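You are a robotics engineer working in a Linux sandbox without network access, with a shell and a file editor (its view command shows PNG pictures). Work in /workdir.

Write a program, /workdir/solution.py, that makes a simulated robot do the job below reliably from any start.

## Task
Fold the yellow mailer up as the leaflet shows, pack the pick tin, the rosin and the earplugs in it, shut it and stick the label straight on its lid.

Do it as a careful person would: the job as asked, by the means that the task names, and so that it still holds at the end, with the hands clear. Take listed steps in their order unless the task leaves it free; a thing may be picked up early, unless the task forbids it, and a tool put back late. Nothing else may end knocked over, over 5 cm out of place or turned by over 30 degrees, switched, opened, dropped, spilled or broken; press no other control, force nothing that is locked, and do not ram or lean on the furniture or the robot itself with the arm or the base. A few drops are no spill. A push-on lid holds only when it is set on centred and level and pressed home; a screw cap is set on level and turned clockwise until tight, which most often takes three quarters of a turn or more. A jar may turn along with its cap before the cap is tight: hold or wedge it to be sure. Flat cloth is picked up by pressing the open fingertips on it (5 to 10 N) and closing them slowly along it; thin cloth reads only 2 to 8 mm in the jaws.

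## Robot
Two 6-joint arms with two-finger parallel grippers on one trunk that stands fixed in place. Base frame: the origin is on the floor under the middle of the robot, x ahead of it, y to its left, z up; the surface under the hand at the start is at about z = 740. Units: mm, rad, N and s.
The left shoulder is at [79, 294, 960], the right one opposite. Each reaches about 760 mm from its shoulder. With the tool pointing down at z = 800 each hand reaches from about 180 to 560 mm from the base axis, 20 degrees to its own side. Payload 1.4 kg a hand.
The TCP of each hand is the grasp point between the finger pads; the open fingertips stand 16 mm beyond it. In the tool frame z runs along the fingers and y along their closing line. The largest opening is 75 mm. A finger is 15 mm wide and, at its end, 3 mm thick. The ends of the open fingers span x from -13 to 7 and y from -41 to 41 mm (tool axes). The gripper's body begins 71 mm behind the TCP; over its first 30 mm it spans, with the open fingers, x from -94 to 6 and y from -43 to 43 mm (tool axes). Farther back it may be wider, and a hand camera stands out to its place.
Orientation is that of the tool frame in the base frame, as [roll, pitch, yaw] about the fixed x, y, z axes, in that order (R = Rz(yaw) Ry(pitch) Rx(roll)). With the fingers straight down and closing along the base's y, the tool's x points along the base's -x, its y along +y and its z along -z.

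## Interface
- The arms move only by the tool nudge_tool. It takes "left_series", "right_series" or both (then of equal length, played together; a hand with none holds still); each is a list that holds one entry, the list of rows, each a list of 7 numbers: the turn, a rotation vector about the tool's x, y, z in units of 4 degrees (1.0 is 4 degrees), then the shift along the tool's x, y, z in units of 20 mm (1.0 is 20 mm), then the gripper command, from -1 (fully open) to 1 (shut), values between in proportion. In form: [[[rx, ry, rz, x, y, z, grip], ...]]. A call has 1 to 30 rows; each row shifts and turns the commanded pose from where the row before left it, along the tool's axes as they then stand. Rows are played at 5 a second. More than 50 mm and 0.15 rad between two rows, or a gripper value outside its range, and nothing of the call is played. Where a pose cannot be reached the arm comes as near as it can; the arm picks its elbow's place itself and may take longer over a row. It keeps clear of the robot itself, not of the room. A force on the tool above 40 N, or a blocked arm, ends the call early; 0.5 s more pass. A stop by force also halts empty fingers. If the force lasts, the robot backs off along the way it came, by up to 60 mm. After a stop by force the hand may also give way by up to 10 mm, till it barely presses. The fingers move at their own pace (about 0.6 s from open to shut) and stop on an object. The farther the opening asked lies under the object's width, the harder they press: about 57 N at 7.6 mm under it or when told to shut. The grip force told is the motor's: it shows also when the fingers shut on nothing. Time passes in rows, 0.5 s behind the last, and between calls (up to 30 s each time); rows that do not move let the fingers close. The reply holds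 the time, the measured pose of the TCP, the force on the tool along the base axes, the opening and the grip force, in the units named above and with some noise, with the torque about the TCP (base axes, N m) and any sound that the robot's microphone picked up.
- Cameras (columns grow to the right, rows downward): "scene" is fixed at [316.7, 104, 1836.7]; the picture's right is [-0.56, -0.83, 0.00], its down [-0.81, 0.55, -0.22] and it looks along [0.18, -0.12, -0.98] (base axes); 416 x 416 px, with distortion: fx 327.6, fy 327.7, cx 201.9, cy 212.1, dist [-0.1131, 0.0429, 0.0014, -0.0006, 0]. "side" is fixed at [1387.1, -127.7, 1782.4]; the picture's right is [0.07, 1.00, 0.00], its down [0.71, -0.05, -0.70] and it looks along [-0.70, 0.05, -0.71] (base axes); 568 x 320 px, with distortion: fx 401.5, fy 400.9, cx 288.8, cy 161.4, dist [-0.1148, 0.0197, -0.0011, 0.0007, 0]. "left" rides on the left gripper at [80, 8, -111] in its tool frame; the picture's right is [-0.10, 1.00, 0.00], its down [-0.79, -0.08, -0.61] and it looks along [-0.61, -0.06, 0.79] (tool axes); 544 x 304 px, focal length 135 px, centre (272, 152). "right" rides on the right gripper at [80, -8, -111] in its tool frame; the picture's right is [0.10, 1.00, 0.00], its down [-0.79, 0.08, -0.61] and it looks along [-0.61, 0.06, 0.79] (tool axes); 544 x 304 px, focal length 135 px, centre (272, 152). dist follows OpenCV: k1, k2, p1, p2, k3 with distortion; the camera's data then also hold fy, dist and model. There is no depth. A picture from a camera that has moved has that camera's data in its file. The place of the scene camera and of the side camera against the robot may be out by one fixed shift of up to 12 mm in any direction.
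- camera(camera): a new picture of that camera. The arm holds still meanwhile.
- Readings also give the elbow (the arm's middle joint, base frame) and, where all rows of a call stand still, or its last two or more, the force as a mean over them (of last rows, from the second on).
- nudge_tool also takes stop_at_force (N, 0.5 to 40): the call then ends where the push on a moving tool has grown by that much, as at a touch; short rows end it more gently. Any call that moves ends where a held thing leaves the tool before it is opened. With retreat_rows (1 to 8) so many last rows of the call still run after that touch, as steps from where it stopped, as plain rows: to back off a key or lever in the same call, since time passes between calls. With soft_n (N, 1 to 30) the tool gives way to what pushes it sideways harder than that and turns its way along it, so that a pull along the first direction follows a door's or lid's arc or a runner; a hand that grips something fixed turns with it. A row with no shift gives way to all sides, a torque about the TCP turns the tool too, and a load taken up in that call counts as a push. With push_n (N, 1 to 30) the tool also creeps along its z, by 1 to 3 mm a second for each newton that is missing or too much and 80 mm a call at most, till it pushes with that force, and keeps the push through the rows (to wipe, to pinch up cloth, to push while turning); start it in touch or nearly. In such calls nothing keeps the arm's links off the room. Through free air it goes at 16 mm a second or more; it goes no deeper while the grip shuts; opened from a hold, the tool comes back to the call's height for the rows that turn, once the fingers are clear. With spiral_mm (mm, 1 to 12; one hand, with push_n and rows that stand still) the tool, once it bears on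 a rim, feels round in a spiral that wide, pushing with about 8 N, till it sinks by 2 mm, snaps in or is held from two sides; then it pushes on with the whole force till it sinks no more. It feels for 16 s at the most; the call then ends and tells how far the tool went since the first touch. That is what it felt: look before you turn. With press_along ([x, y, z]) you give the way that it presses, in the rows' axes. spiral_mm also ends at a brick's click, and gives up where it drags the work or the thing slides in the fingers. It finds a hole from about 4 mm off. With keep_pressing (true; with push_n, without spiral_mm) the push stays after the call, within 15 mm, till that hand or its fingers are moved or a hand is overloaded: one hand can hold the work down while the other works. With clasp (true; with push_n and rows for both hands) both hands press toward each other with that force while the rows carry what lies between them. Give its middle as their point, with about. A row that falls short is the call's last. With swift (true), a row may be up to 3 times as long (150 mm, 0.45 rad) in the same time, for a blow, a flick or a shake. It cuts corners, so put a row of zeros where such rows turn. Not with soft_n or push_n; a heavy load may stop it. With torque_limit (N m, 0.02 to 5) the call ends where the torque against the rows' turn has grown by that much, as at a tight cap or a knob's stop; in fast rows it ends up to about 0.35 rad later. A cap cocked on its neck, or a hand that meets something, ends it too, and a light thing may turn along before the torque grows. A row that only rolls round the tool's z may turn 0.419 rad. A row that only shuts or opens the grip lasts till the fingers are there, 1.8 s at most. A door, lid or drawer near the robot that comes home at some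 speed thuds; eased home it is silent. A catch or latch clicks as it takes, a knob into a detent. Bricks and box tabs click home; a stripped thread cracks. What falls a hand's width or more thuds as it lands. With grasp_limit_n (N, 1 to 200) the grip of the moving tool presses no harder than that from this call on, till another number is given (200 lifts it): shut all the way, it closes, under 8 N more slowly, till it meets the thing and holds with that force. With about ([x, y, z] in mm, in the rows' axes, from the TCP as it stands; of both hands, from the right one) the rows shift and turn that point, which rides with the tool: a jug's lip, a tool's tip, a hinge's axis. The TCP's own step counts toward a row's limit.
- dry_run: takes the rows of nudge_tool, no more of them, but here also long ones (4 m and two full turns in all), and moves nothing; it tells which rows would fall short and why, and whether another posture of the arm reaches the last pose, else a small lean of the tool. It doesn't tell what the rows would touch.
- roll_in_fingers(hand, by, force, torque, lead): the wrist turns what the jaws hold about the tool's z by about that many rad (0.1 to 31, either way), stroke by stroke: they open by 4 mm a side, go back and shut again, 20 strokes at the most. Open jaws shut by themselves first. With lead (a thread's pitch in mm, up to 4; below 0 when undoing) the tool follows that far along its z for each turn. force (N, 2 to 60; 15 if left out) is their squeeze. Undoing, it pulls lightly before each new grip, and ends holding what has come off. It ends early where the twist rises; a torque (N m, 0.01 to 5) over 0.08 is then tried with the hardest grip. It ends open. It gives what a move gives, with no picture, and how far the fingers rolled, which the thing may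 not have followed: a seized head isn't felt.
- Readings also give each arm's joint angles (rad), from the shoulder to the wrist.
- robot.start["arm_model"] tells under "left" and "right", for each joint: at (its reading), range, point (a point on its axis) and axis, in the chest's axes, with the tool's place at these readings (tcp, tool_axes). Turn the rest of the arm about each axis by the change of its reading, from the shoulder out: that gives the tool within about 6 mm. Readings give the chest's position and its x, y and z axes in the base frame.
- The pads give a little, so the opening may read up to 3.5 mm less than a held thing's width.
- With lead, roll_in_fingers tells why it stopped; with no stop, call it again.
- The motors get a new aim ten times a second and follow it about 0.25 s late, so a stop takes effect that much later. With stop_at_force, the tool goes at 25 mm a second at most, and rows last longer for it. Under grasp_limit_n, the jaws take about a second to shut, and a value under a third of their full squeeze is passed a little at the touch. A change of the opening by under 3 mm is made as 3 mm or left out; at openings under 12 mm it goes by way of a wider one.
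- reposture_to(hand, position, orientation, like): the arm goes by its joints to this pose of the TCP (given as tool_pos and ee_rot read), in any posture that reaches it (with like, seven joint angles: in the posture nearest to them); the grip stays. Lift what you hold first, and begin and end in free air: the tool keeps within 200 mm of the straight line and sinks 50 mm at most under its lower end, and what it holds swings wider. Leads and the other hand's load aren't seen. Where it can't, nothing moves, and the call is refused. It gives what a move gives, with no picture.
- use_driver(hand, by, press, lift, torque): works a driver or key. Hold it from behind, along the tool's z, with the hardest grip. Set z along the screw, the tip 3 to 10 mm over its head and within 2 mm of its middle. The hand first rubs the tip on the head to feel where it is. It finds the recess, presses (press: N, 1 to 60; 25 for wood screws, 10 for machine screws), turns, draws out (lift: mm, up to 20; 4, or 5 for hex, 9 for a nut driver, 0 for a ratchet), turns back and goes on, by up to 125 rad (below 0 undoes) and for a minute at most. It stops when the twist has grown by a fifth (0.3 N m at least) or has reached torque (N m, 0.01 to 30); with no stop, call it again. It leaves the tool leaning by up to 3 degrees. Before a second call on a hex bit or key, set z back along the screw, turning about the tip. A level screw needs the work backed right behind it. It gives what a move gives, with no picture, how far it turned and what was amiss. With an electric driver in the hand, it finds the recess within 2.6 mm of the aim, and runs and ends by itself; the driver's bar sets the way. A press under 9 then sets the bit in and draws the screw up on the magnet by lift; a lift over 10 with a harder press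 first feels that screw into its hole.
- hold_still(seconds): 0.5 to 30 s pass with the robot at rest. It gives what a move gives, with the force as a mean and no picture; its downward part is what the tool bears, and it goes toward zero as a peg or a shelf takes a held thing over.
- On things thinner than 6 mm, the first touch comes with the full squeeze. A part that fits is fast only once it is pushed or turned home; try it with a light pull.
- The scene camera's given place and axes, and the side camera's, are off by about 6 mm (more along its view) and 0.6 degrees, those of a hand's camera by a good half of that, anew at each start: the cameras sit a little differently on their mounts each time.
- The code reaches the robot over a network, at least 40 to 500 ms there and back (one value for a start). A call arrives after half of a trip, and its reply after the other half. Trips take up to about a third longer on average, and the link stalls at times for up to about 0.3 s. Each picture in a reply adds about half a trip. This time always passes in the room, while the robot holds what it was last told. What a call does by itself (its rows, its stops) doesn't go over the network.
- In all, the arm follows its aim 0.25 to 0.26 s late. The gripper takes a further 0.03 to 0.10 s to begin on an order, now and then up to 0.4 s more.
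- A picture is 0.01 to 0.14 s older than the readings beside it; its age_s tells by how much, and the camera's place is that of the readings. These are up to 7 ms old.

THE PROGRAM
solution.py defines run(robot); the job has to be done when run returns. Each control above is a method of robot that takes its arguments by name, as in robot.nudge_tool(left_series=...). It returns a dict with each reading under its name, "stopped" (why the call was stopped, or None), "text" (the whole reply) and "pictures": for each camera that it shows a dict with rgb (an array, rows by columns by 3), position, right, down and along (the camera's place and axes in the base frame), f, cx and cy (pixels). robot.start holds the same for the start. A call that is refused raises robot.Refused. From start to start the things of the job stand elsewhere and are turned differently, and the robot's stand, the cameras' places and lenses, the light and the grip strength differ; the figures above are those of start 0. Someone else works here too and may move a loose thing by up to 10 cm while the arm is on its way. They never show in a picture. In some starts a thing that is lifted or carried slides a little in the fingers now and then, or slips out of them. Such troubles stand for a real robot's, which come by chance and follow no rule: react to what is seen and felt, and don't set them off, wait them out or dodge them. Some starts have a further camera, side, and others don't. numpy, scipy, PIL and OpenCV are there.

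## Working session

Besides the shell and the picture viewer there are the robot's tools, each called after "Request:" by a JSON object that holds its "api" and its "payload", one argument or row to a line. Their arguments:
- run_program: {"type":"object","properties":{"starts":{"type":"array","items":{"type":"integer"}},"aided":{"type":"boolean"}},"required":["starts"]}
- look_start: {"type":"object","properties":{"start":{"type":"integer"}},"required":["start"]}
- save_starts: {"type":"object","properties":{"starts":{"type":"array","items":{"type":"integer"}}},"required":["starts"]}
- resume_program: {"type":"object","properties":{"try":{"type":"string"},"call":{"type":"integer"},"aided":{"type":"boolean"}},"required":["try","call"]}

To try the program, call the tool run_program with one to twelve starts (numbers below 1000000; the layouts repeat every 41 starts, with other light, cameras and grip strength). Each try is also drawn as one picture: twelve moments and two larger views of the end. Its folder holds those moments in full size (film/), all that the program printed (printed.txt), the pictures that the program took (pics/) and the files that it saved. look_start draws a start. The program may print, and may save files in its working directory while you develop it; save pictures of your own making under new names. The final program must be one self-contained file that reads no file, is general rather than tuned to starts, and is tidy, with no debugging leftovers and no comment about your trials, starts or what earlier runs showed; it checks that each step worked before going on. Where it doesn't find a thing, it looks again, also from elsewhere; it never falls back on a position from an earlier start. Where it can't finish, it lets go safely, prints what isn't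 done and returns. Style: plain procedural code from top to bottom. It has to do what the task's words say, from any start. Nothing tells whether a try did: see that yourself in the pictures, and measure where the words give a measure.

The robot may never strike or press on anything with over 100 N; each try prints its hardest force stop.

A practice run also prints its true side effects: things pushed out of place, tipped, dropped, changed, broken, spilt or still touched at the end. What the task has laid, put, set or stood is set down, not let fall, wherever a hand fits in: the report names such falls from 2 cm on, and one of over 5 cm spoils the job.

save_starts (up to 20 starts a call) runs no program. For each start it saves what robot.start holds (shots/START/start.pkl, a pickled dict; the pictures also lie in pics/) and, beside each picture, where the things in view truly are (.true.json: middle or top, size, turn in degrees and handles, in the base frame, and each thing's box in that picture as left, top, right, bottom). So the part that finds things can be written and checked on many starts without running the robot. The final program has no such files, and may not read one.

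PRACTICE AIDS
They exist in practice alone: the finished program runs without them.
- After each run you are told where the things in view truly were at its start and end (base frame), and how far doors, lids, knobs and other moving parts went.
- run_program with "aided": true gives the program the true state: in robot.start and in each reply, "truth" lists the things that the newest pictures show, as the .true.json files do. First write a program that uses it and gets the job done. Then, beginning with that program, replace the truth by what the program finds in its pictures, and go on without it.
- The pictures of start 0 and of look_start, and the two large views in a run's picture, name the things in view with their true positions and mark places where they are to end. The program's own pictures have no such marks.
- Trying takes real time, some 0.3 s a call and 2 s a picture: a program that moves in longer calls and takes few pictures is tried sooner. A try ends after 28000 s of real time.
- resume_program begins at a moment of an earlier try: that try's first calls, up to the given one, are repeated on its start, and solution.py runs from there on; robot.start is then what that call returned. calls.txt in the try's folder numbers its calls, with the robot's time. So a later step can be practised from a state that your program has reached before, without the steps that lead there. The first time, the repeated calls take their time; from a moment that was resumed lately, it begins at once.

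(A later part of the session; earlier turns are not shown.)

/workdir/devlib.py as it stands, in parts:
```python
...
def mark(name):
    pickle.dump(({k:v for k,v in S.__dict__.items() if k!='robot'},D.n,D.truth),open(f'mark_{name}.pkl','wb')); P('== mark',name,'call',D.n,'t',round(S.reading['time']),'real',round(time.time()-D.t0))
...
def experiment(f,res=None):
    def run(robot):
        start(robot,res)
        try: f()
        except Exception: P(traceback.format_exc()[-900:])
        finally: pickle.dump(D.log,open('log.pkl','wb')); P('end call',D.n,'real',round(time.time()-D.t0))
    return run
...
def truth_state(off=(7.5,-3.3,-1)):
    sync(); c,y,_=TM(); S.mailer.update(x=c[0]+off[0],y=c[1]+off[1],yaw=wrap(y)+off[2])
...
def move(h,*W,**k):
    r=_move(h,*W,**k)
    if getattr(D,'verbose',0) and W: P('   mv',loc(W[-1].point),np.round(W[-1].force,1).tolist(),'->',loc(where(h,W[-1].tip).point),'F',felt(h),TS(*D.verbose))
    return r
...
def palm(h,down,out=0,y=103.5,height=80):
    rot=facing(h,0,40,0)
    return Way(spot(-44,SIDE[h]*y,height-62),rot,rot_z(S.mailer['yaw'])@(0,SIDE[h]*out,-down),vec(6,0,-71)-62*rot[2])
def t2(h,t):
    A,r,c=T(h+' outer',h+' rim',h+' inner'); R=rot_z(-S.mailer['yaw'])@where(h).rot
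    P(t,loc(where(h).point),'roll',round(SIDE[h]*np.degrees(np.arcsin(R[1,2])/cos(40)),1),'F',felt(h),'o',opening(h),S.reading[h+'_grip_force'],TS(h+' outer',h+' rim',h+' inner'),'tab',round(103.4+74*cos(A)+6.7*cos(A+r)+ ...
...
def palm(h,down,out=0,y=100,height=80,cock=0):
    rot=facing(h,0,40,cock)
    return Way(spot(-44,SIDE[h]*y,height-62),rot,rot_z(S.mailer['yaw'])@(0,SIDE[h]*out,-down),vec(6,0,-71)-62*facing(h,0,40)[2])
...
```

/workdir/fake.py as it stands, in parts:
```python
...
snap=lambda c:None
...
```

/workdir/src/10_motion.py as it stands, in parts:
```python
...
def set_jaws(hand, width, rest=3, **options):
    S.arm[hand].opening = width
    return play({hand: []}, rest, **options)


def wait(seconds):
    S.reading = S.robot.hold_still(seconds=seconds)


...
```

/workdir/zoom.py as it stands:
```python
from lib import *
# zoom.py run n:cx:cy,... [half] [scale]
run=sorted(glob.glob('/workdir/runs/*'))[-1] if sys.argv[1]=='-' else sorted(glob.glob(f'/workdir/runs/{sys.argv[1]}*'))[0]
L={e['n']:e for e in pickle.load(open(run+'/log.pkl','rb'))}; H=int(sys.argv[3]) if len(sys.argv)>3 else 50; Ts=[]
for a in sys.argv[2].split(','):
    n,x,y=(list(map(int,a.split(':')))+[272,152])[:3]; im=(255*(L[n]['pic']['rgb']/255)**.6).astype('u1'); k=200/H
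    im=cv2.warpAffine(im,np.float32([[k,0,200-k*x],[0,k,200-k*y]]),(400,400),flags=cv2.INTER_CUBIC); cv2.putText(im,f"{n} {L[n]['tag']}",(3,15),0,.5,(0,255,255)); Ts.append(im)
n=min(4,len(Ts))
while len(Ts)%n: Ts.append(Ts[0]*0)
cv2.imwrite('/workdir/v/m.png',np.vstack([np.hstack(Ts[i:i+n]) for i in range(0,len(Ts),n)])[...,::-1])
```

```bash
cd /workdir && cat src/40_fold.py devlib.py lib.py
```

```text
# ---------------------------------------------------------------- holding and creasing

def spot(x, y, z=0):
    """The place in the room of a point in the mailer's frame."""
    return vec(S.mailer['x'], S.mailer['y'], TABLE) + rot_z(S.mailer['yaw']) @ (x, y, z)


def facing(hand, *angles, **named):
    """A hand's orientation in the mailer's frame."""
    return rot_z(S.mailer['yaw']) @ hand_tool(hand, *angles, **named)


def lowest_corner(rot, y=0):
    """The corner of the fingertips that touches first from above."""
    return TIP + (-5 * np.clip(rot[2, 0] / 0.1, -1, 1), y, 0)


def together(ways, step=30, rest=0):
    return play({hand: plan(hand, ways[hand], step) for hand in ways}, rest)


def press(ways, force, jaws):
    """Come down on the card with these hands and keep pressing on it."""
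    for hand, way in ways.items():
        S.arm[hand].pressing = way
        travel(hand, way._replace(point=way.point + 35 * UP), jaws)
    together({hand: [way._replace(point=way.point + 10 * UP)] for hand, way in ways.items()}, step=20)
    together({hand: [way._replace(force=-3 * UP), way._replace(force=-force * UP)] for hand, way in ways.items()},
             step=4, rest=1)


def hold(hand, point, rot, force=18, jaws=SHUT):
    press({hand: Way(point, rot, tip=lowest_corner(rot))}, force, jaws)


def let_go(*hands, rise=35):
    ways = {hand: S.arm[hand].pressing for hand in hands}
    ways = {hand: way._replace(point=where(hand, way.tip).point * (1, 1, 0) + way.point * UP)
            for hand, way in ways.items()}
    together({hand: [way] for hand, way in ways.items()}, rest=1)
    together({hand: [way._replace(point=way.point + up * UP) for up in (10, rise)] for hand, way in ways.items()})


def slide(x, y, yaw, points):
    """Slide the mailer under the fingertips of both hands."""
    def fingertip(hand):
        return Way(spot(*points[hand]), facing(hand, 0, 0, -10))

    start, end = vec(*(S.mailer[name] for name in ('x', 'y', 'yaw'))), vec(x, y, yaw)
    press({hand: fingertip(hand) for hand in HANDS}, 7, SHUT)
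    ways = {hand: [] for hand in HANDS}
    for share in np.linspace(0, 1, 2 + int(np.linalg.norm((end - start) * (1, 1, 4)) / 8))[1:]:
        S.mailer.update(zip(('x', 'y', 'yaw'), start + share * (end - start)))
        for hand in HANDS:
            before, S.arm[hand].pressing = S.arm[hand].pressing, fingertip(hand)
            ways[hand].append(fingertip(hand)._replace(force=2.5 * unit(fingertip(hand).point - before.point) - 7 * UP))
    together(ways, rest=1)
    for _ in range(4):
        miss = {hand: (spot(*points[hand]) - where(hand).point) * (1, 1, 0) for hand in HANDS}
        if max(map(np.linalg.norm, miss.values())) < 3:
            break
        ways = {hand: [ways[hand][-1]._replace(point=ways[hand][-1].point + miss[hand])] for hand in HANDS}
        together(ways, step=6, rest=1)
    let_go(*HANDS)


def on_arc(name, x, y, angle):
    """With a crease at this angle: a point of its panel, the way out from the crease and the way it folds."""
    rot, shift = unfold({**S.mailer, name: angle})[name]
    return shift + rot @ (x, y, 0), rot @ (*PANELS[name].outward, 0), rot[:, 2]


def pry(hand, name, x, y, to, tilt=0):
    """Raise a flat panel by its edge. The pad of the outer finger first lifts it a little by friction,
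    then takes it again further up the pad and bends it over."""
    def at_edge(angle, push, bend=0.0, tilt=0, depth=0, gap=0):
        rot = facing(hand, 0, tilt, -10)
        point, along, normal = on_arc(name, x, y, angle)
        tip = lowest_corner(rot, SIDE[hand] * 25) + depth * rot[2]
        return Way(point - CARD / 2 * normal + gap * along, rot, bend * normal - push * along, tip)

    def raised(way, by, down=0):
        return way._replace(point=way.point + by * UP, force=way.force - down * UP)

    travel(hand, raised(at_edge(0, 0, gap=8), 40), 50)
    move(hand, raised(at_edge(0, 0, gap=6), 9), step=20, rest=1)
    settle(hand)
    move(hand, raised(at_edge(0, 0, gap=5), 1, down=1), step=2, rest=1)
    floor = where(hand, at_edge(0, 0).tip).point[2] - TABLE
    for _ in range(5):
        move(hand, raised(at_edge(0, 3), floor, down=1), step=2, rest=1)
        if felt(hand)[2] < 6:
            break
        floor += 0.7
    move(hand, raised(at_edge(0, 9), floor, down=3), step=3, rest=1)
    move(hand, *[at_edge(angle, 9, 1.4) for angle in range(4, 45, 4)], step=10, rest=3)
    move(hand, at_edge(36, 6, 0.7), at_edge(28, 3), at_edge(24, 0, gap=12), at_edge(10, 0, gap=14, tilt=tilt),
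         raised(at_edge(0, 0, gap=10, tilt=tilt), floor + 3), step=8, rest=1)
    move(hand, raised(at_edge(0, 6, tilt=tilt), floor + 3), step=4, rest=1)
    move(hand, *[at_edge(angle, np.interp(angle, (45, 80), (6, 1)), 1.4, tilt, np.interp(angle, (45, 80), (7, 14)))
                 for angle in range(12, to + 1, 4)], step=10, rest=6)
    move(hand, *[at_edge(angle, 0, 0, tilt, 14) for angle in range(to - 10, 49, -10)], at_edge(50, 0, tilt=tilt, gap=25),
         step=15)


# Which hand raises a wall by its ear, where and how askew it pinches, and the ear's angle on the way.
STROKE = (0, 30, 60, 90, 120, 146)
RAISING = {'back': ('left', (108, 124, 0), 23, (42, 38, 27, 8, -10, -15)),
           'front': ('right', (-113, -128, 0), 31, (40, 37, 30, 6, -17, -24))}


def ear_grip(wall, angle):
    """The grip on a wall's ear when the wall stands at this angle."""
    hand, point, askew, bends = RAISING[wall]
    ear = f'{hand} {wall} ear'
    rot, shift = unfold({**S.mailer, wall: angle, ear: np.interp(angle, STROKE, bends)})[ear]
    return Way(shift + rot @ point, rot @ rot_z(-askew) @ hand_tool(hand, roll=-90))


# For the ears of each wall: where the fingertips push, and the hand's angles at 0 and at 145 degrees.
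TUCKING = {'back': (82, (-15, 5, -60), (15, 20, -60)), 'front': (-77, (-80, 45, 30), (-84, 50, 0))}


def behind_ear(hand, wall, angle, force=0):
    x, first, last = TUCKING[wall]
    point, _, normal = on_arc(f'{hand} {wall} ear', x, SIDE[hand] * 140, angle)
    rot = facing(hand, *(vec(*first) + (vec(*last) - first) * np.clip(angle / 145, 0, 1)))
    return Way(point - 6 * normal, rot, force * normal)


def backed_off(way, by):
    return Way(way.point - by * way.rot[:, 2], way.rot, tip=way.tip)


def behind_wall(hand, wall, angle, force=0):
    x, y, angles = {'back': (95, 88, (-6, 4, -64)), 'front': (-117, 70, (-80, 35, 32))}[wall]
    point, _, normal = on_arc(wall, x, SIDE[hand] * y, angle)
    return Way(point - 6 * normal, facing(hand, *angles), force * normal)


def on_inner(hand, outer, inner, x, reach):
    """With the side walls at these angles: the inner one's orientation, and its point at reach from its crease."""
    share = np.clip((inner - 90) / 90, 0, 1)
    state = {**S.mailer, hand + ' outer': outer, hand + ' rim': 90 * share, hand + ' inner': inner - 90 * share}
    rot, shift = unfold(state)[hand + ' inner']
    return rot, shift + rot @ (x, SIDE[hand] * (184 + reach), 0)


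def inner_grip(hand, outer, inner, force=0):
    rot, point = on_inner(hand, outer, inner, -30, 46)
    return Way(point, rot @ hand_tool(hand, 0, 15, -90), force * on_arc(hand + ' outer', 0, 0, outer)[2])


def astride(hand, outer, depth, lean, jaws, push=2.5):
    """Jaws round the fold of a side wall, the outer fingertip on the outer wall at depth under the fold."""
    point, _, normal = on_arc(hand + ' outer', 15, SIDE[hand] * (184 - depth), outer)
    return Way(point - CARD / 2 * normal, facing(hand, 0, 40, -lean), push * normal,
               TIP + (0, SIDE[hand] * jaws / 2, 0), jaws)


def palm_on_wall(hand, force, height=80, cock=0):
    """The gripper's body on top of a side wall that stands between its fingers."""
    return Way(spot(-44, SIDE[hand] * 100, height), facing(hand, 0, 40, cock), -force * UP, vec(6, 0, -71))
exec(open('/workdir/lib.py').read())
import traceback,os,copy
D=SimpleNamespace(n=0,log=[],truth={},t0=time.time())
class Wrap:
    def __init__(s,r): s._r=r; s.start=r.start; s.Refused=r.Refused
    def __getattr__(s,k):
        f=getattr(s._r,k)
        def g(**a):
            r=f(**a); D.n+=1
            for t in r.get('truth') or []: D.truth[t['name'].replace('yellow mailer ','')]=dict(t,n=D.n)
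            if k=='camera':
                D.log.append(dict(n=D.n,cam=a['camera'],pic=r['pictures'][a['camera']],reading={x:y for x,y in S.reading.items() if x not in('pictures','truth','text')},truth=copy.deepcopy(D.truth),arm=copy.deepcopy(S.arm),mailer=dict(getattr(S,'mailer',{})),tag=getattr(D,'tag','')))
            elif k!='dry_run':
                odd=[l for l in r['text'].split('\n') if l and not l.startswith(('left_','right_','time','chest','stops so','stopped in','left joints','right joints','truth'))]
                if odd or r['stopped']: P('  !',D.n,r['stopped'],odd)
            return r
        return g
def P(*a):
    print(*[np.round(x,1).tolist() if isinstance(x,(np.ndarray,float)) else x for x in a],file=D.f); D.f.flush()
def start(robot,res=None):
    D.f=open('out.txt','w')
    if res:
        run=glob.glob(f'/workdir/runs/{res[0]}*')[0]
        st,D.n,D.truth=pickle.load(open(f'{run}/mark_{res[1]}.pkl','rb')); S.__dict__.update(st); S.robot=Wrap(robot)
        if len(res)>2 and not getattr(D,'fake',0):
            D.n=res[2]; S.reading=robot.start
            for h in res[3:]: take_over(h)
        S.clicks=getattr(S,'clicks',0)
        for a in S.arm.values(): a.load=getattr(a,'load',[])
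        if not hasattr(S,'things'): S.things={'stand':STAND,'feeder':Box(vec(387,-373,778),-13,(130,120,76))}
    else:
        begin(Wrap(robot))
        for t in robot.start.get('truth') or []: D.truth[t['name'].replace('yellow mailer ','')]=t
def mark(name):
    pickle.dump(({k:v for k,v in S.__dict__.items() if k!='robot'},D.n,D.truth),open(f'mark_{name}.pkl','wb')); P('== mark',name,'call',D.n,'t',round(S.reading['time']),'real',round(time.time()-D.t0))
NAMES={'front':'front wall','back':'back wall','lid':'','tuck':'tuck flap'}
def tname(k):
    if k in('front','back'): return k+' wall'
    if k in('lid','tuck'): return k.replace('tuck','tuck flap')
    return k.replace('outer','outer wall').replace('inner','inner wall').replace('rim','wall top').replace('wing','lid wing')
def T(*ks,truth=None):
    t=truth or D.truth
    return [t.get(tname(k),{}).get('now') for k in ks]
def TM():
    t=D.truth.get('yellow mailer'); return t and (t['centre'],t['yaw']+90,t.get('tilt'))
def sync(*ks):
    for k in ks or CREASES:
        v=T(k)[0]
        if v is not None: S.mailer[k]=v
def TS(*ks): return ' '.join(str(T(k)[0])+('' if D.truth.get(tname(k),{}).get('n',0)>=D.n-2 else '?') for k in ks)
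def rep(h,*a,tip=TIP,ks=()): P(*a,where(h,tip).point,'F',felt(h),'o',opening(h),TS(*ks))
def experiment(f,res=None):
    def run(robot):
        start(robot,res)
        try: f()
        except Exception: P(traceback.format_exc()[-900:])
        finally: pickle.dump(D.log,open('log.pkl','wb')); P('end call',D.n,'real',round(time.time()-D.t0))
    return run
import re
def dry(tg):
    """tg: hand -> list of ways; returns first short row (0-based) or None, and reason"""
    a={}; n=max(map(len,tg.values()))
    for h,W in tg.items():
        p,R=S.arm[h].aim; rows=[]
        for w in W+[W[-1]]*(n-len(W)):
            t=w.point-w.rot@w.tip; rows.append([*(np.degrees(to_vector(R.T@w.rot))/4).tolist(),*(R.T@(t-p)/20).tolist(),1-2*S.arm[h].opening/75]); p,R=t,w.rot
        a[h+'_series']=[rows]
    t=S.robot.dry_run(**a)['text']; m=re.findall(r'\(row (\d+): ([^;]*)',t)
    if not m: return None,''
    m=min(m,key=lambda x:int(x[0])); return int(m[0])-1,m[1]
def keyed(h,keys,a):
    """keys: rows (angle,pitch,yaw,roll)"""
    k=np.array(keys,float); b,y,r=[np.interp(a,k[:,0],k[:,i]) for i in (1,2,3)]; return rot_z(S.mailer['yaw'])@rot_y(-b)@hand_tool(h,y,0,r,0)
def arcs(h,crease,panel,pt,a0,a1,keys,tip,F,extra=(0,0,0),da=3):
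    W=[]
    for b in np.linspace(a0,a1,max(2,int(abs(a1-a0)/da)+1)):
        rot,shift=unfold({**S.mailer,crease:b})[panel]; W.append(Way(shift+rot@pt,keyed(h,keys,b),F*rot[:,2]+rot@extra,tip))
    return W
def truth_state(off=(7.5,-3.3,-1)):
    sync(); c,y,_=TM(); S.mailer.update(x=c[0]+off[0],y=c[1]+off[1],yaw=wrap(y)+off[2])
def see(h,way,ks=(),tag=''):
    D.tag=tag; v=look(h,way); D.tag=''; truth_state(); m0=dict(S.mailer); m,d=track([v],ks)
    P('see',tag,*[f"{k}:{m[k]:.1f}({m0[k]:.1f})~{d[k]:.1f}" for k in d]); S.mailer.update({k:m[k] for k in('x','y','yaw')})
def loc(p): return rot_z(-S.mailer['yaw'])@(p-spot(0,0,0))
def ear(h,wall,top=148):
    e=f'{h} {wall} ear'; ks=(e,'front','back'); a0=S.mailer[e]; P('--',e)
    w=behind_ear(h,wall,a0-22); travel(h,backed_off(w,45),SHUT); move(h,w,step=12,rest=1)
    for A in (np.arange(a0,50,8),np.linspace(56,top,12)):
        W=[behind_ear(h,wall,a,1.5) for a in A]; move(h,*W,step=10,rest=2); snap(h); rep(h,A[-1],W[-1].point,ks=ks)
    wait(10)
    W=[behind_ear(h,wall,a,0) for a in np.arange(top-10,64,-12)]; move(h,*W,backed_off(W[-1],50),step=15); snap(h); rep(h,'off',ks=ks); P(TM()); sync()
def upright(h,wall):
    a0=S.mailer[wall]; w=behind_wall(h,wall,a0-18); travel(h,backed_off(w,35),SHUT)
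    move(h,w,*[behind_wall(h,wall,a,1.3) for a in np.linspace(a0,93,5)],step=10,rest=2); snap(h); P(wall,T(wall))
    w=behind_wall(h,wall,66); move(h,w,backed_off(w,35),step=12); snap(h); sync(); P(wall,T(wall))
def assume(**k):
    if getattr(D,'fake',0): S.mailer.update({a.replace('_',' '):b for a,b in k.items()})

def side_keys(h): return (h+' outer',h+' rim',h+' inner','front','back',h+' front ear',h+' back ear')
def tell(h,t,ks): snap('side'); rep(h,t,loc(where(h).point),ks=ks); P('      ',TM())
def lift_side(h):
    ks=side_keys(h); C=S.mailer[h+' inner']; g=inner_grip(h,0,C+6); travel(h,backed_off(g,50),40); move(h,g,step=8,rest=1); set_jaws(h,0,rest=5); tell(h,'pinch',ks)
    move(h,*[inner_grip(h,a,C+6-a*.4,1.5*min(1,a/15)) for a in np.arange(0,91,5)],step=10,rest=2); tell(h,'A90',ks); wait(8)
    move(h,*[inner_grip(h,a,C+6-a*.3) for a in np.arange(85,54,-5)],step=10); set_jaws(h,30); move(h,backed_off(inner_grip(h,55,C-10),45),step=15); tell(h,'lifted',ks); sync()
def roll_side(h):
    ks=side_keys(h); A=S.mailer[h+' outer']
    travel(h,backed_off(astride(h,A,28,58,54,0),80),54)
    move(h,astride(h,A,28,58,54,0),step=10,rest=2); tell(h,'at',ks)
    move(h,*[astride(h,a,28,58,54) for a in np.linspace(A,90,8)],step=10,rest=2); tell(h,'A90',ks)
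    K=[(28,58,54),(34,40,50),(42,15,46),(52,0,34),(58,0,27)]
    move(h,*[astride(h,90,*k) for a,b in zip(K,K[1:]) for k in np.linspace(a,b,5)[1:]],step=10,rest=2); tell(h,'rolled',ks); mark('rolled'+h)
    latch(h)
def latch(h):
    ks=side_keys(h); c0=S.clicks
    move(h,palm_on_wall(h,0,84),palm_on_wall(h,12),jaws=24,step=5,rest=2); set_jaws(h,0,rest=5); tell(h,'hard',ks)
    for k in range(2):
        set_jaws(h,14,rest=1); move(h,palm_on_wall(h,28),step=4,rest=3); tell(h,'press',ks)
        move(h,*[palm_on_wall(h,14,cock=c) for c in (0,4,8,12)],step=4,rest=2); tell(h,'cock',ks)
        for c in (12,8,4):
            move(h,*[palm_on_wall(h,30,cock=c-d) for d in (0,1,2,3)],step=4,rest=2); tell(h,c-3,ks)
            if S.clicks>c0: return
_move=move
def move(h,*W,**k):
    r=_move(h,*W,**k)
    if getattr(D,'verbose',0) and W: P('   mv',loc(W[-1].point),np.round(W[-1].force,1).tolist(),'->',loc(where(h,W[-1].tip).point),'F',felt(h),TS(*D.verbose))
    return r
def unlatch(h):
    move(h,palm_on_wall(h,0,82),step=6,rest=1); set_jaws(h,26,rest=2); move(h,palm_on_wall(h,0,175),step=15)
    S.mailer.update({h+' outer':90,h+' rim':90,h+' inner':90})
def brace(h,f): move(h,S.arm[h].pressing._replace(force=f),step=4,rest=1)
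def palm(h,down,out=0,y=103.5,height=80):
    rot=facing(h,0,40,0)
    return Way(spot(-44,SIDE[h]*y,height-62),rot,rot_z(S.mailer['yaw'])@(0,SIDE[h]*out,-down),vec(6,0,-71)-62*rot[2])
def t2(h,t):
    A,r,c=T(h+' outer',h+' rim',h+' inner'); R=rot_z(-S.mailer['yaw'])@where(h).rot
    P(t,loc(where(h).point),'roll',round(SIDE[h]*np.degrees(np.arcsin(R[1,2])/cos(40)),1),'F',felt(h),'o',opening(h),S.reading[h+'_grip_force'],TS(h+' outer',h+' rim',h+' inner'),'tab',round(103.4+74*cos(A)+6.7*cos(A+r)+75*cos(A+r+c),1),round(1.5+74*sin(A)+6.7*sin(A+r)+75*sin(A+r+c),1))
def shove(h,n,rows=8): play({h:[]},rest=rows,push_n=n,press_along=(S.arm[h].aim[1].T@-UP).tolist())
def latch(h):
    c0=S.clicks; pw=lambda f,c:palm_on_wall(h,f,cock=c)
    move(h,palm_on_wall(h,0,84),pw(10,0),jaws=24,step=5,rest=2); set_jaws(h,0,rest=4); t2(h,'hard')
    move(h,pw(14,4),pw(14,8),pw(14,11),pw(14,14),pw(14,16),pw(14,18),jaws=15,step=4,rest=2); t2(h,'cock')
    move(h,pw(28,18),step=4,rest=2); t2(h,'press')
    move(h,pw(28,17),pw(29,15),pw(30,13),jaws=19,step=4,rest=3); t2(h,'loose')
    if S.clicks==c0: shove(h,30); t2(h,'shove')
    if S.clicks==c0: set_jaws(h,24); t2(h,'24')
    take_over(h)
def lever(h,f,tilt=40,height=80): return Way(spot(-38, SIDE[h] * 100, height), facing(h, 0, tilt), -f * UP, vec(6, 0, -71))
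def latch(h):
    c0=S.clicks
    move(h,lever(h,0,40,84),lever(h,10),jaws=24,step=5,rest=2); set_jaws(h,0,rest=4); t2(h,'hard')
    set_jaws(h,14,rest=1); set_jaws(h,8,rest=3); t2(h,'8')
    move(h,lever(h,27),step=4,rest=2); t2(h,'press')
    for t in (44,48,52,56,60):
        move(h,lever(h,27,t-2),lever(h,27,t),step=4,rest=2); t2(h,t); P('     tilt',round(np.degrees(np.arccos(-where(h).rot[2,2])),1),S.reading[h+'_wrist_torque'])
def latch(h):
    c0=S.clicks
    move(h,lever(h,0,40,84),lever(h,10),jaws=24,step=5,rest=2); set_jaws(h,0,rest=4); t2(h,'hard')
    for k in range(3): set_jaws(h,16,rest=3); set_jaws(h,8.7,rest=1); t2(h,'8.7')
    move(h,lever(h,25),step=4,rest=2); t2(h,'press')
    for t in (43,46,49,52):
        move(h,lever(h,25,t-1.5),lever(h,25,t),step=4,rest=2); t2(h,t); P('     tilt',round(np.degrees(np.arccos(-where(h).rot[2,2])),1),S.reading[h+'_wrist_torque'],TM())
def palm(h,down,out=0,y=100,height=80,cock=0):
    rot=facing(h,0,40,cock)
    return Way(spot(-44,SIDE[h]*y,height-62),rot,rot_z(S.mailer['yaw'])@(0,SIDE[h]*out,-down),vec(6,0,-71)-62*facing(h,0,40)[2])
def latch(h,cock=7):
    c0=S.clicks
    move(h,palm(h,0,0,100,84),palm(h,8),jaws=24,step=5,rest=2); set_jaws(h,0,rest=4); t2(h,'hard')
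    move(h,palm(h,6,6,105.5,cock=cock),jaws=20,step=4,rest=3); t2(h,'out')
    for d in (12,17,22,26):
        move(h,palm(h,d,6,105.5,cock=cock),step=4,rest=2); t2(h,d)
    if S.clicks==c0: shove(h,30,20); t2(h,'shove')
    take_over(h)
def tuck_grip(hand,lid,tuck,down=0,askew=22,b=44,y=62):
    rot,shift=unfold({**S.mailer,'lid':lid,'tuck':tuck})['tuck']
    return Way(shift+rot@(248.3+b,SIDE[hand]*y,0),rot@rot_z(-SIDE[hand]*askew)@hand_tool(hand,roll=-90),-down*UP)
def behind_wing(hand,angle,force=0):
    point,_,normal=on_arc(hand+' wing',183,SIDE[hand]*139,angle)
    return Way(point-6*normal,facing(hand,*(vec(-3,6,-56)+vec(18,15,-4)*np.clip(angle/145,0,1))),force*normal)
LK=('lid','tuck','left wing','right wing','back','front')
def pinch_tuck(h):
    g=tuck_grip(h,S.mailer['lid'],S.mailer['tuck']); travel(h,backed_off(g,55),45); move(h,g,step=10,rest=1); set_jaws(h,0,rest=5)
    move(h,g._replace(force=-4*UP),rest=1); tell(h,'pinch',LK)
def off_tuck(h):
    g=tuck_grip(h,S.mailer['lid'],S.mailer['tuck']); move(h,g,rest=1); set_jaws(h,30,rest=2); move(h,backed_off(g,60),step=15)
def wing(h,top=150):
    a0=S.mailer[h+' wing']; w=behind_wing(h,a0-24); travel(h,backed_off(w,45),SHUT); move(h,w,step=12,rest=1)
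    for A in (np.arange(a0,50,8),np.arange(56,100,8),np.linspace(104,top,7)):
        move(h,*[behind_wing(h,a,1.5) for a in A],step=10,rest=2); tell(h,A[-1],LK)
    wait(10)
    W=[behind_wing(h,a,0) for a in np.arange(top-10,64,-12)]; move(h,*W,backed_off(W[-1],50),step=15); tell(h,'off',LK); sync(); assume(**{h+'_wing':88})
def on_lid(name,x,y,lid,tuck,out=1.5):
    rot,shift=unfold({**S.mailer,'lid':lid,'tuck':tuck})[name]; return shift+rot@(x,y,-out),rot
def lid_tool(h,lean,tilt=48): return rot_z(S.mailer['yaw'])@rot_y(-lean)@hand_tool(h,-90,tilt)
def astride_lid(h,lid,tuck,lean,jaws,down=3,b=40,out=1.5):
    p,_=on_lid('tuck',248.3+b,SIDE[h]*5,lid,tuck,out)
    return Way(p,lid_tool(h,lean),-down*UP,TIP+(5,-SIDE[h]*jaws/2,0),jaws)
def far_on_lid(h,lid,lean,jaws,down,a=80):
    p,_=on_lid('lid',132.7+a,SIDE[h]*5,lid,0)
    return Way(p,lid_tool(h,lean),-down*UP,TIP+(5,SIDE[h]*jaws/2,0),jaws)
def TL(): t=D.truth['label']; return t['centre'],round(wrap(t['yaw']+90)),t.get('tilt'),t['size'],t.get('foot_top_z'),'' if t['n']>=D.n-2 else '?'
def shot(c,tag=''): D.tag=tag; v=snap(c); D.tag=''; return v
def truth_lid():
    sync(); t=D.truth['lid']; a=t['axis']; yaw=np.degrees(np.arctan2(a[0],-a[1])); c=vec(*t['pivot'])-rot_z(yaw)@(59,0,0); S.mailer.update(x=c[0]+7.5+c[1]*.0175,y=c[1]-3.3,yaw=yaw-1); return np.round([c[0],c[1],yaw],1)
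def label_on_lid():
    t=D.truth['lid']; a=t['axis']; yaw=np.degrees(np.arctan2(a[0],-a[1])); c=vec(*t['pivot'])-rot_z(yaw)@(59,0,0); l=TL()
    return (rot_z(-yaw)@(vec(*l[0])-c)).round(1).tolist(),round(l[1]-yaw,1),l[2],l[4],l[5],np.round([c[0],c[1],yaw],1).tolist()
def zoomall(H=50):
    os.system('cd /workdir; python zoom.py - '+','.join(f"{e['n']}:272:{150 if e['cam']=='left' else 110}" for e in pickle.load(open(sorted(glob.glob('/workdir/runs/*'))[-1]+'/log.pkl','rb')) if e['cam'] in HANDS)+f' {H}')
import glob
for _f in sorted(glob.glob('/workdir/src/*.py')): exec(compile(open(_f).read(),_f,'exec'))
import pickle,time,sys
def offline(s=0):
    begin(SimpleNamespace(start=pickle.load(open(f'/workdir/shots/{s}/start.pkl','rb'))))
np.set_printoptions(suppress=True,precision=1,linewidth=200)
import types
_m=sys.modules['waymod']=types.ModuleType('waymod'); _m.Way=Way; Way.__module__='waymod'
_m.Box=Box; Box.__module__='waymod'
```

```bash
cd /workdir && cat solution.py; cat fake.py; cat o.sh; ls runs | tail -20
```

```text
exec(open('/workdir/devlib.py').read())
def exp():
    h='left'; snap('side'); truth_state(); c0=S.clicks
    move(h,palm(h,0,0,100,84),palm(h,8),jaws=24,step=5,rest=2); set_jaws(h,0,rest=3); t2(h,'hard')
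    move(h,palm(h,16),jaws=14,step=4,rest=1); t2(h,'14')
    move(h,palm(h,26),jaws=40,step=4,rest=2); t2(h,'40')
    for c in (6,12,18):
        move(h,palm(h,26,0,100+c*.9,cock=c-3),palm(h,26,0,100+c*1.1,cock=c),step=4,rest=2); t2(h,f'cock{c}')
    wait(10); t2(h,'held')
    move(h,palm(h,4,0,100+18,cock=18),palm(h,4),step=4,rest=2); t2(h,'light')
    for j in (24,14,0):
        set_jaws(h,j,rest=3); t2(h,j)
    set_jaws(h,14,rest=3); t2(h,14)
    move(h,palm(h,18),step=4,rest=2); t2(h,'press')
run=experiment(exp,('055','rolledleft'))
"""python fake.py : run solution.py's experiment on a perfect-tracking stand-in (reach / code errors only)"""
import os,sys
src=open('/workdir/solution.py').read(); os.makedirs('/tmp/fk',exist_ok=True); os.chdir('/tmp/fk')
exec(src)
D.fake=True
class Fake:
    Refused=Exception
    def __init__(s): s.start=pickle.load(open('/workdir/shots/12/start.pkl','rb'))
    def __getattr__(s,k):
        def f(**a):
            r=dict(S.reading); r.update(stopped=None,text='',truth=[])
            for h in HANDS:
                q=S.arm[h].goal-S.arm[h].offset; j=np.zeros(7); j[JOINTS]=q; t,R,_=forward(h,q)
                r.update({h+'_joint angles':j,h+'_tool_pos':t,h+'_ee_rot':Rotation.from_matrix(R).as_euler('xyz'),h+'_contact_force':-np.array(S.arm[h].force),h+'_opening':max(2.1,S.arm[h].opening)}); r.pop(h+'_mean force',None)
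            return r
        return f
snap=lambda c:None
def see(h,way,*a,**k): travel(h,way)
sync0=sync
def sync(*a):
    if not hasattr(D,'synced'): sync0(); D.synced=1
ts0=truth_state
def truth_state(*a):
    if not hasattr(D,'ts'): ts0(); D.ts=1
run(Fake()); print(open('out.txt').read()[-int(sys.argv[1]) if len(sys.argv)>1 else -700:])
#!/bin/bash
d=$(ls -d /workdir/runs/* | tail -1); n=$(basename $d | cut -d_ -f1); for r in /workdir/runs/${n}_*; do echo "## $(basename $r)"; cut -c1-${1:-260} $r/out.txt; done
057_start12
058_start12
059_start12
060_start12
061_start12
062_start12
063_start12
064_start12
065_start12
066_start12
067_start12
068_start12
069_start12
070_start12
071_start12
072_start12
073_start12
074_start12
075_start12
076_start12
```

```bash
cd /workdir
cat > solution.py <<'E'
exec(open('/workdir/devlib.py').read())
def exp():
    h='left'; snap('side'); truth_state(); c0=S.clicks
    move(h,palm(h,0,0,100,84),palm(h,8),jaws=24,step=5,rest=2); set_jaws(h,0,rest=3); t2(h,'hard')
    move(h,palm(h,16),jaws=14,step=4,rest=1)
    move(h,palm(h,26),jaws=40,step=4,rest=2)
    move(h,*[palm(h,26,0,100+c*1.1,cock=c) for c in range(3,25,3)],step=4,rest=2); t2(h,f'cock')
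    wait(10); t2(h,'held')
    move(h,palm(h,4,0,100+22,cock=22),palm(h,4),step=4,rest=2); t2(h,'light'); mark('creased')
    set_jaws(h,14); t2(h,14)
    for c in (4,8,12):
        move(h,palm(h,4,0,100+c*.3,cock=c),step=4,rest=2); t2(h,f'c{c}')
    for d in (10,16,22,27):
        move(h,palm(h,d,0,100+c*.3,cock=c),step=4,rest=2); t2(h,f'd{d}')
run=experiment(exp,('055','rolledleft'))
E
python fake.py 300
```

```text
103.4, 18.7] roll 12.0 F [-0.0, -0.0, 16.0] o 14 3.5 90.3? 26.1? 128.0? tab 67.6 13.9
d22 [15.2, 103.4, 18.7] roll 12.0 F [-0.0, -0.0, 22.0] o 14 3.5 90.3? 26.1? 128.0? tab 67.6 13.9
d27 [15.2, 103.4, 18.7] roll 12.0 F [-0.0, -0.0, 27.0] o 14 3.5 90.3? 26.1? 128.0? tab 67.6 13.9
end call 321 real 0
```

Request:
{"api": "resume_program", "payload": {
  "try": "055_start12",
  "call": 306,
  "aided": true
}}

```text
start 12: the program ran to its end; ended at 699 s after 17 calls; force stops 0; side effects: merch mailer is still touched; merch mailer left side is still touched; merch mailer left inner is still touched; merch mailer left roll is still touched; picture: runs/077_start12/film.png
truly, at the start (base frame, mm): yellow mailer middle [334.0, 1.0, 741.0], turned -89.0 degrees; pick tin middle [260.0, 361.0, 748.0], turned -108.0 degrees; yellow mailer inside top [338.0, 1.0, 743.0], turned -89.0 degrees; rosin middle [469.0, 374.0, 748.0], turned -80.0 degrees; earplugs middle [374.0, 350.0, 748.0], turned -97.0 degrees; label middle [342.0, -362.0, 815.0], turned -102.0 degrees; yellow mailer left inner wall middle [330.0, 221.0, 741.0], turned to 0.0 degrees (shut 90.0, open 0.0); yellow mailer left wall top middle [330.0, 181.0, 741.0], turned to 0.0 degrees (shut 90.0, open 0.0); yellow mailer front wall middle [238.0, -1.0, 741.0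], turned to 0.0 degrees (shut 90.0, open 0.0); yellow mailer right front ear middle [241.0, -128.0, 741.0], turned to -0.0 degrees (shut 90.0, open 0.0); yellow mailer left outer wall middle [331.0, 141.0, 741.0], turned to -0.0 degrees (shut 90.0, open 0.0); yellow mailer right outer wall middle [336.0, -140.0, 741.0], turned to -0.0 degrees (shut 90.0, open 0.0); yellow mailer left back ear middle [426.0, 129.0, 741.0], turned to 0.0 degrees (shut 90.0, open 0.0); yellow mailer right wall top middle [337.0, -180.0, 741.0], turned to 0.0 degrees (shut 90.0, open 0.0); yellow mailer back wall middle [430.0, 2.0, 741.0], turned to -0.0 degrees (shut 90.0, open 0.0); yellow mailer left front ear middle [237.0, 125.0, 741.0], turned to -0.0 degrees (shut 90.0, open 0.0)
truly, at the end (base frame, mm): yellow mailer middle [411.0, 0.0, 741.0], turned -94.0 degrees; pick tin middle [260.0, 361.0, 748.0], turned -108.0 degrees; yellow mailer inside top [415.0, -1.0, 743.0], turned -94.0 degrees; rosin middle [469.0, 374.0, 748.0], turned -80.0 degrees; earplugs middle [374.0, 350.0, 748.0], turned -97.0 degrees; label middle [340.0, -365.0, 815.0], turned -100.0 degrees; yellow mailer left outer wall middle [417.0, 102.0, 779.0], turned to 90.3 degrees (shut 90.0, open 0.0); yellow mailer left inner wall middle [417.0, 96.0, 781.0], turned to 108.0 degrees (shut 90.0, open 0.0); yellow mailer left back ear middle [454.0, 97.0, 780.0], turned to 90.0 degrees (shut 90.0, open 0.0); yellow mailer left wall top middle [417.0, 99.0, 817.0], turned to 72.1 degrees (shut 90.0, open 0.0); yellow mailer left front ear middle [381.0, 101.0, 779.0], turned to 90.0 degrees (shut 90.0, open 0.0); yellow mailer right front ear middle [369.0, -98.0, 779.0], turned to 90.0 degrees (shut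 90.0, open 0.0); yellow mailer front wall middle [349.0, 3.0, 778.0], turned to 84.6 degrees (shut 90.0, open 0.0); yellow mailer right back ear middle [442.0, -104.0, 780.0], turned to 85.8 degrees (shut 90.0, open 0.0); yellow mailer back wall middle [475.0, -4.0, 778.0], turned to 82.8 degrees (shut 90.0, open 0.0); yellow mailer right outer wall middle [402.0, -141.0, 742.0], turned to 0.0 degrees (shut 90.0, open 0.0)
truly, parts that move: yellow mailer left inner wall turns from 90 (shut) to 0 (open) degrees: 0 at the start, 0 to 128 on the way, 108 at the end; yellow mailer left wall top turns from 90 (shut) to 0 (open) degrees: 0 at the start, 0 to 76.7 on the way, 72.1 at the end; yellow mailer front wall turns from 90 (shut) to 0 (open) degrees: 0 at the start, 0 to 84.6 on the way, 84.6 at the end; yellow mailer right front ear turns from 90 (shut) to 0 (open) degrees: -0 at the start, -0 to 90 on the way, 90 at the end; yellow mailer left outer wall turns from 90 (shut) to 0 (open) degrees: -0 at the start, -0 to 90.4 on the way, 90.3 at the end; yellow mailer right outer wall turns from 90 (shut) to 0 (open) degrees: -0 at the start, -0 to -0 on the way, 0 at the end; yellow mailer left back ear turns from 90 (shut) to 0 (open) degrees: 0 at the start, 0 to 90.4 on the way, 90 at the end; yellow mailer right wall top turns from 90 (shut) to 0 (open) degrees: 0 at the start, 0 to 0 on the way, 0 at the end
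```

```bash
cd /workdir && ./o.sh
```

```text
## 077_start12
  ! 308 stopped in row 4 (left hand): the held thing left the tool; the commanded pose is now the measured one []
hard [24.3, 101.7, 23.2] roll -0.1 F [2.6, -2.4, 6.7] o 8.2 56.2 90.4 55.7 123.7 tab 97.1 4.2
cock [22.5, 105.0, 18.2] roll 17.1 F [-1.7, 1.4, 27.2] o 41.2 5.4 89.4 73.2 97.6 tab 85.0 3.6
held [22.4, 105.4, 18.4] roll 17.5 F [-2.0, 0.5, 26.9] o 41.2 5.4 89.3 76.7 94.4 tab 85.3 3.2
light [19.8, 94.7, 22.8] roll -1.5 F [2.4, -3.3, 1.9] o 40.3 0.2 88.7 64.9 92.9 tab 69.2 9.7
== mark creased call 315 t 687 real 47
14 [18.9, 98.9, 21.5] roll -0.7 F [0.4, -0.3, 4.3] o 13.3 5.4 90.4 69.3 106.1 tab 91.1 3.0
c4 [17.6, 99.1, 21.1] roll 3.3 F [-2.2, 2.2, 6.2] o 12.7 1.8 90.3 68.7 109.8 tab 95.2 2.9
c8 [17.3, 100.7, 20.7] roll 6.9 F [-2.5, 2.7, 6.5] o 13.0 3.9 90.3 69.2 110.8 tab 97.1 2.8
c12 [17.8, 101.7, 21.1] roll 10.5 F [-3.0, 4.4, 8.2] o 15.4 7.5 90.3 70.8 109.3 tab 97.2 2.7
d10 [17.3, 102.3, 20.7] roll 11.2 F [-3.5, 3.9, 12.3] o 15.9 11.0 90.3 70.9 109.2 tab 97.2 2.7
d16 [16.6, 101.8, 20.5] roll 11.2 F [-1.3, 3.1, 18.9] o 16.1 11.9 90.3 71.4 108.7 tab 97.2 2.6
d22 [16.2, 102.0, 20.0] roll 11.2 F [-1.7, 3.2, 25.0] o 16.3 13.0 90.3 71.9 108.2 tab 97.2 2.5
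d27 [11.9, 104.9, 14.0] roll 11.9 F [-1.2, 3.3, 27.4] o 16.3 13.1 90.3 72.1 108.0 tab 97.1 2.5
end call 323 real 72
```

```bash
cd /workdir && for r in 053 056 061 064; do echo "#### $r"; grep -v '^ *(\[' runs/${r}_start12/out.txt | cut -c1-150 | head -24; done; sed -n 1,20p runs/053_start12/solution.py
```

```text
#### 053
8.5 [30.0, 100.5, 25.7] [-33.7, 100.4, 82.3] 7.9 [461.9, 92.5, 765.7] F [0.4, -0.9, 1.5] o 9.1 90.2 63.3 116.5 84.3 84.4 89.8 89.8
12 [28.4, 100.6, 24.6] [-35.2, 100.7, 81.2] 7.1 [460.3, 92.8, 764.6] F [1.5, -1.3, 16.7] o 9.1 90.1 64.9 114.9 84.3 84.4 89.7 89.7
20 [25.7, 103.4, 21.8] [-37.3, 102.9, 79.2] 7.5 [457.8, 95.9, 761.8] F [-1.4, -0.2, 23.3] o 9.1 89.9 71.4 108.7 84.3 84.4 89.6 89.6
  ! 331 None ['heard: click, click']
26 [22.9, 104.9, 16.4] [-39.7, 103.8, 74.2] 8.4 [455.3, 97.6, 756.4] F [0.8, -1.9, 25.1] o 9.2 89.7 80.1 100.1 84.3 84.4 89.5 89.5
32 [22.3, 106.3, 15.7] [-40.1, 105.0, 73.7] 8.3 [454.8, 99.0, 755.7] F [0.2, -0.9, 31.4] o 9.2 89.7 81.2 99.1 85.2 84.7 89.5 89.5
('j', 9.5) [28.2, 101.4, 23.7] [-35.7, 101.2, 80.1] 0.7 [460.1, 93.6, 763.7] F [2.4, -1.0, 5.6] o 10.3 90.2 81.8 98.5 87.8 85.2 89.8 89.8
30 [20.5, 106.6, 14.4] [-41.9, 106.0, 72.4] 2.1 [453.0, 99.6, 754.4] F [0.8, -0.7, 30.3] o 9.7 89.8 89.9 90.5 87.9 85.5 89.5 89.5
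('j', 7.5) [28.1, 101.4, 22.7] [-35.8, 101.7, 79.1] 11.5 [460.0, 93.6, 762.7] F [0.7, -0.6, 5.8] o 9.3 89.6 89.4 90.9 87.9 85.5 89.5 89.5
30 [20.0, 105.8, 14.3] [-42.3, 105.2, 72.5] 11.3 [452.4, 98.8, 754.3] F [1.9, -0.6, 31.2] o 9.3 89.7 89.6 90.8 87.9 85.6 89.5 89.5
('j', 6) [27.2, 101.2, 23.0] [-36.4, 101.2, 79.7] 36.7 [459.1, 93.5, 763.0] F [0.5, -0.4, 5.3] o 8.8 89.7 89.3 91.1 88.0 85.7 89.5 89.5
30 [18.7, 105.7, 13.8] [-43.1, 104.9, 72.5] 36.3 [451.2, 98.9, 753.8] F [0.2, -0.2, 28.6] o 8.8 89.7 89.4 91.0 88.0 85.8 89.5 89.5
rel [26.8, 103.7, 23.1] [-36.7, 103.2, 80.0] 37.0 [459.0, 96.1, 763.1] F [1.8, -1.8, -3.7] o 8.8 89.7 89.4 91.0 88.0 85.9 89.5 89.5
open [23.4, 105.3, 22.7] [-39.2, 104.4, 80.5] 0.0 [455.7, 98.0, 762.7] F [1.4, -1.5, -1.8] o 39.8 89.6 88.3 91.1 88.0 86.0 89.5 89.5
up [18.9, 108.7, 98.8] [-42.9, 107.1, 157.5] 0.0 [451.7, 101.8, 838.8] F [-0.4, -0.6, -0.8] o 39.8 89.6 88.3 91.1 88.0 86.0 89.5 89.5
== mark rolled call 359 t 724 real 66
end call 359 real 66
#### 056
  ! 307 stopped in row 4 (left hand): the held thing left the tool; the commanded pose is now the measured one []
hard [22.0, 101.9, 22.5] [447.5, 95.8, 762.5] F [1.0, -1.2, 11.4] o 8.2 90.4 56.5 123.0 84.6 81.0 89.9 90.0
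press [15.1, 103.6, 14.5] [440.8, 98.0, 754.5] F [0.6, -0.3, 26.0] o 13.9 89.8 63.4 111.6 84.6 81.8 89.5 89.6
cock [20.8, 103.5, 22.1] [446.5, 97.5, 762.1] F [-1.6, 1.1, 13.1] o 15.2 90.2 66.2 113.7 84.6 82.2 89.8 90.0
  ! 316 stopped in row 9 (left hand): the held thing left the tool; the commanded pose is now the measured one []
9 [19.0, 106.3, 18.8] [444.9, 100.5, 758.8] F [2.8, -2.8, 26.0] o 13.8 90.0 75.7 103.5 84.6 82.8 89.6 89.6
  ! 319 None ['heard: click, click']
5 [18.7, 104.8, 18.0] [444.5, 98.9, 758.0] F [3.4, -4.2, 23.6] o 13.6 89.6 80.2 99.2 86.0 84.5 89.5 89.5
== mark left call 320 t 681 real 64
== mark held call 325 t 688 real 79
   mv [-5.0, -263.0, 9.0] [0, 0, 0] -> [-9.3, -267.0, 7.9] F [-0.3, -0.1, 1.3]
   mv [-5.0, -262.0, 1.0] [-0.0, -0.0, -1.0] -> [-11.7, -265.2, 0.0] F [-0.9, -0.1, 3.4]
   mv [-5.0, -257.0, 0.0] [0.3, 3.0, -1.0] -> [-10.9, -257.0, -0.0] F [-0.4, -1.4, 2.8]
   mv [-5.0, -257.0, 0.0] [0.8, 9.0, -3.0] -> [-10.1, -253.2, 0.4] F [-1.6, -7.3, 4.4]
   mv [-5.0, -172.9, 73.6] [0.0, 0.0, -9.1] -> [0.9, -209.3, 62.2] F [-1.4, -9.8, 4.3]
   mv [-5.0, -208.0, 93.0] [0, 0, 0] -> [-9.5, -213.5, 92.0] F [3.5, 1.5, -0.8]
pried [-9.6, -188.7, 95.3] [393.5, -190.5, 835.3] F [3.5, 1.5, -0.8] o 49.9 12.1 10.2 37.6 87.0? 87.2 90.0 85.8
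== mark pried call 337 t 712 real 125
pinch [-32.3, -226.7, 45.0] [367.6, -226.3, 785.0] F [-3.5, -7.5, 17.0] o 0.0 12.1? 1.7 21.6 87.4 87.3 90.0? 85.8?
A90 [-29.8, -88.4, 125.7] [382.1, -88.8, 865.7] F [-2.1, -2.0, -0.8] o 0.0 12.1? 1.7 21.6 87.5 87.3 90.0 85.8?
lifted [-42.7, -162.6, 156.2] [362.8, -161.5, 896.2] F [-1.5, -0.7, -1.2] o 30.0 12.1? 1.7? 21.6? 87.5 87.4 90.0 85.8?
== mark lifted call 348 t 740 real 177
at [11.4, -143.9, 32.4] [418.3, -147.7, 772.4] F [-0.9, -0.2, 1.9] o 54.0 -2.3 1.7 21.6 87.5? 87.5 90.0 85.8
A90 [10.1, -83.7, 83.9] [422.2, -87.5, 823.9] F [-0.5, -0.5, -1.3] o 54.0 -2.3 1.7 21.6 87.5? 87.5 90.0 85.8
#### 061
  ! 371 stopped in row 8 (right hand): the held thing left the tool; the commanded pose is now the measured one []
loose [24.6, -95.3, 26.5] roll -1.1 F [-0.6, 0.7, 14.1] o 23.8 1.4 90.3 31.6 131.2 tab 77.7 9.4
14 [24.3, -99.1, 25.2] roll -0.2 F [-1.0, 0.3, 13.6] o 14.6 4.8 90.4 47.4 125.2 tab 88.8 5.6
  ! 374 stopped in row 4 (right hand): the held thing left the tool; the commanded pose is now the measured one []
  ! 375 stopped in row 2 (right hand): the held thing left the tool; the commanded pose is now the measured one []
('out', 4) [24.3, -103.3, 25.4] roll 0.0 F [2.0, 4.9, 4.8] o 13.8 0.4 90.4 51.0 123.5 tab 91.0 5.0
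16 [22.1, -103.7, 23.3] roll -0.1 F [2.3, 4.2, 13.7] o 13.6 0.1 90.3 52.1 122.5 tab 91.0 4.9
23 [20.7, -104.6, 22.2] roll -0.0 F [2.9, 6.4, 18.2] o 13.4 0.0 90.2 54.1 120.7 tab 91.2 4.7
  ! 379 stopped in row 4 (right hand): the arm was blocked (hand on something outside); the commanded pose is now the measured one []
30 [25.7, -99.4, 26.5] roll -1.0 F [-0.1, -0.7, 2.3] o 13.9 1.3 90.0 59.0 115.5 tab 90.5 4.3
('out', 7) [22.7, -104.8, 23.3] roll 0.4 F [1.0, 6.2, 11.6] o 13.4 0.1 90.1 58.9 117.5 tab 92.9 4.1
16 [20.0, -107.0, 20.6] roll 0.9 F [2.1, 6.6, 17.8] o 13.3 0.1 89.9 66.0 111.0 tab 93.4 3.3
  ! 383 stopped in row 4 (right hand): the arm was blocked (hand on something outside); the commanded pose is now the measured one []
23 [25.3, -100.2, 24.9] roll -0.6 F [-0.4, 0.2, 4.0] o 13.9 1.2 90.2 68.2 107.1 tab 91.0 3.2
  ! 385 stopped in row 9 (right hand): the arm was blocked (hand on something outside); the commanded pose is now the measured one ["right hand out of
30 [25.8, -100.0, 25.7] roll -1.0 F [-0.8, -1.2, 2.9] o 13.9 1.0 89.8 68.5 106.8 tab 91.0 3.3
  ! 387 stopped in row 6 (right hand): the arm was blocked (hand on something outside); the commanded pose is now the measured one []
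('out', 10) [26.8, -101.3, 26.4] roll -0.3 F [0.4, 0.6, -0.2] o 13.8 0.6 90.0 60.3 114.7 tab 91.0 4.1
  ! 389 stopped in row 7 (right hand): the arm was blocked (hand on something outside); the commanded pose is now the measured one []
16 [25.5, -104.4, 26.0] roll 0.4 F [0.5, -1.1, 0.7] o 13.9 0.6 90.3 65.2 112.9 tab 94.8 3.3
  ! 391 stopped in row 9 (right hand): the arm was blocked (hand on something outside); the commanded pose is now the measured one ['heard: click, cli
23 [25.2, -105.0, 24.0] roll 0.6 F [-1.0, 0.7, 3.6] o 13.8 0.2 89.9 80.0 99.6 tab 96.3 1.7
  ! 393 stopped in row 9 (right hand): the arm was blocked (hand on something outside); the commanded pose is now the measured one ["right hand out of
30 [25.1, -104.3, 24.0] roll 0.7 F [-0.8, -0.5, 3.2] o 13.8 0.0 89.7 79.7 99.6 tab 95.9 1.7
#### 064
  ! 371 stopped in row 8 (right hand): the held thing left the tool; the commanded pose is now the measured one []
hard [23.7, -101.4, 24.9] roll 0.2 F [-0.5, 1.3, 13.4] o 8.2 51.6 90.4 57.0 122.5 tab 97.1 4.1
cock [21.7, -104.5, 22.8] roll 13.5 F [-3.1, -3.8, 16.0] o 18.0 19.7 90.3 71.6 108.4 tab 97.0 2.6
press [18.2, -106.1, 17.5] roll 14.0 F [-3.1, -3.3, 27.4] o 18.1 20.8 90.3 71.9 108.2 tab 97.2 2.5
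loose [20.3, -106.1, 20.7] roll 11.3 F [2.7, 3.2, 25.4] o 19.4 0.8 89.9 69.4 109.2 tab 95.3 2.9
shove [18.9, -107.4, 17.0] roll 11.6 F [0.3, 2.4, 28.2] o 19.5 2.1 89.9 69.5 109.2 tab 95.4 2.9
24 [19.3, -104.7, 16.6] roll 11.0 F [-0.3, 2.2, 29.8] o 23.8 1.1 89.9 69.5 109.2 tab 95.4 2.9
end call 378 real 36
exec(open('/workdir/devlib.py').read())
def exp():
    h='left'; o='right'; ks=(h+' outer',h+' rim',h+' inner','front','back',h+' front ear',h+' back ear')
    rail=vec(6,0,-71)
    def tell(t): snap('side'); rep(h,t,loc(where(h).point),loc(where(h,rail).point),S.reading[h+'_grip_force'],ks=ks)
    snap('side'); truth_state()
    set_jaws(h,20,rest=3,grasp_limit_n=200); set_jaws(h,8.5,rest=4); tell('8.5')
    w=where(h,rail); R=w.rot; p=w.point
    for f in (12,20,26,32):
        move(h,Way(p-3*UP,R,-f*UP,rail),step=4,rest=4); tell(f)
    for j in (9.5,7.5,6):
        move(h,Way(p-1*UP,R,-8*UP,rail),step=4); set_jaws(h,14,rest=2); set_jaws(h,j,rest=3); tell(('j',j)); move(h,Way(p-3*UP,R,-30*UP,rail),step=4,rest=4); tell(30)
    move(h,Way(p+2*UP,R,tip=rail),step=4,rest=2); tell('rel')
    set_jaws(h,40,rest=3); tell('open')
    w=where(h); move(h,w._replace(point=w.point+80*UP),step=15); tell('up'); snap(h); mark('rolled')
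run=experiment(exp,('049','low',322,'left'))
```

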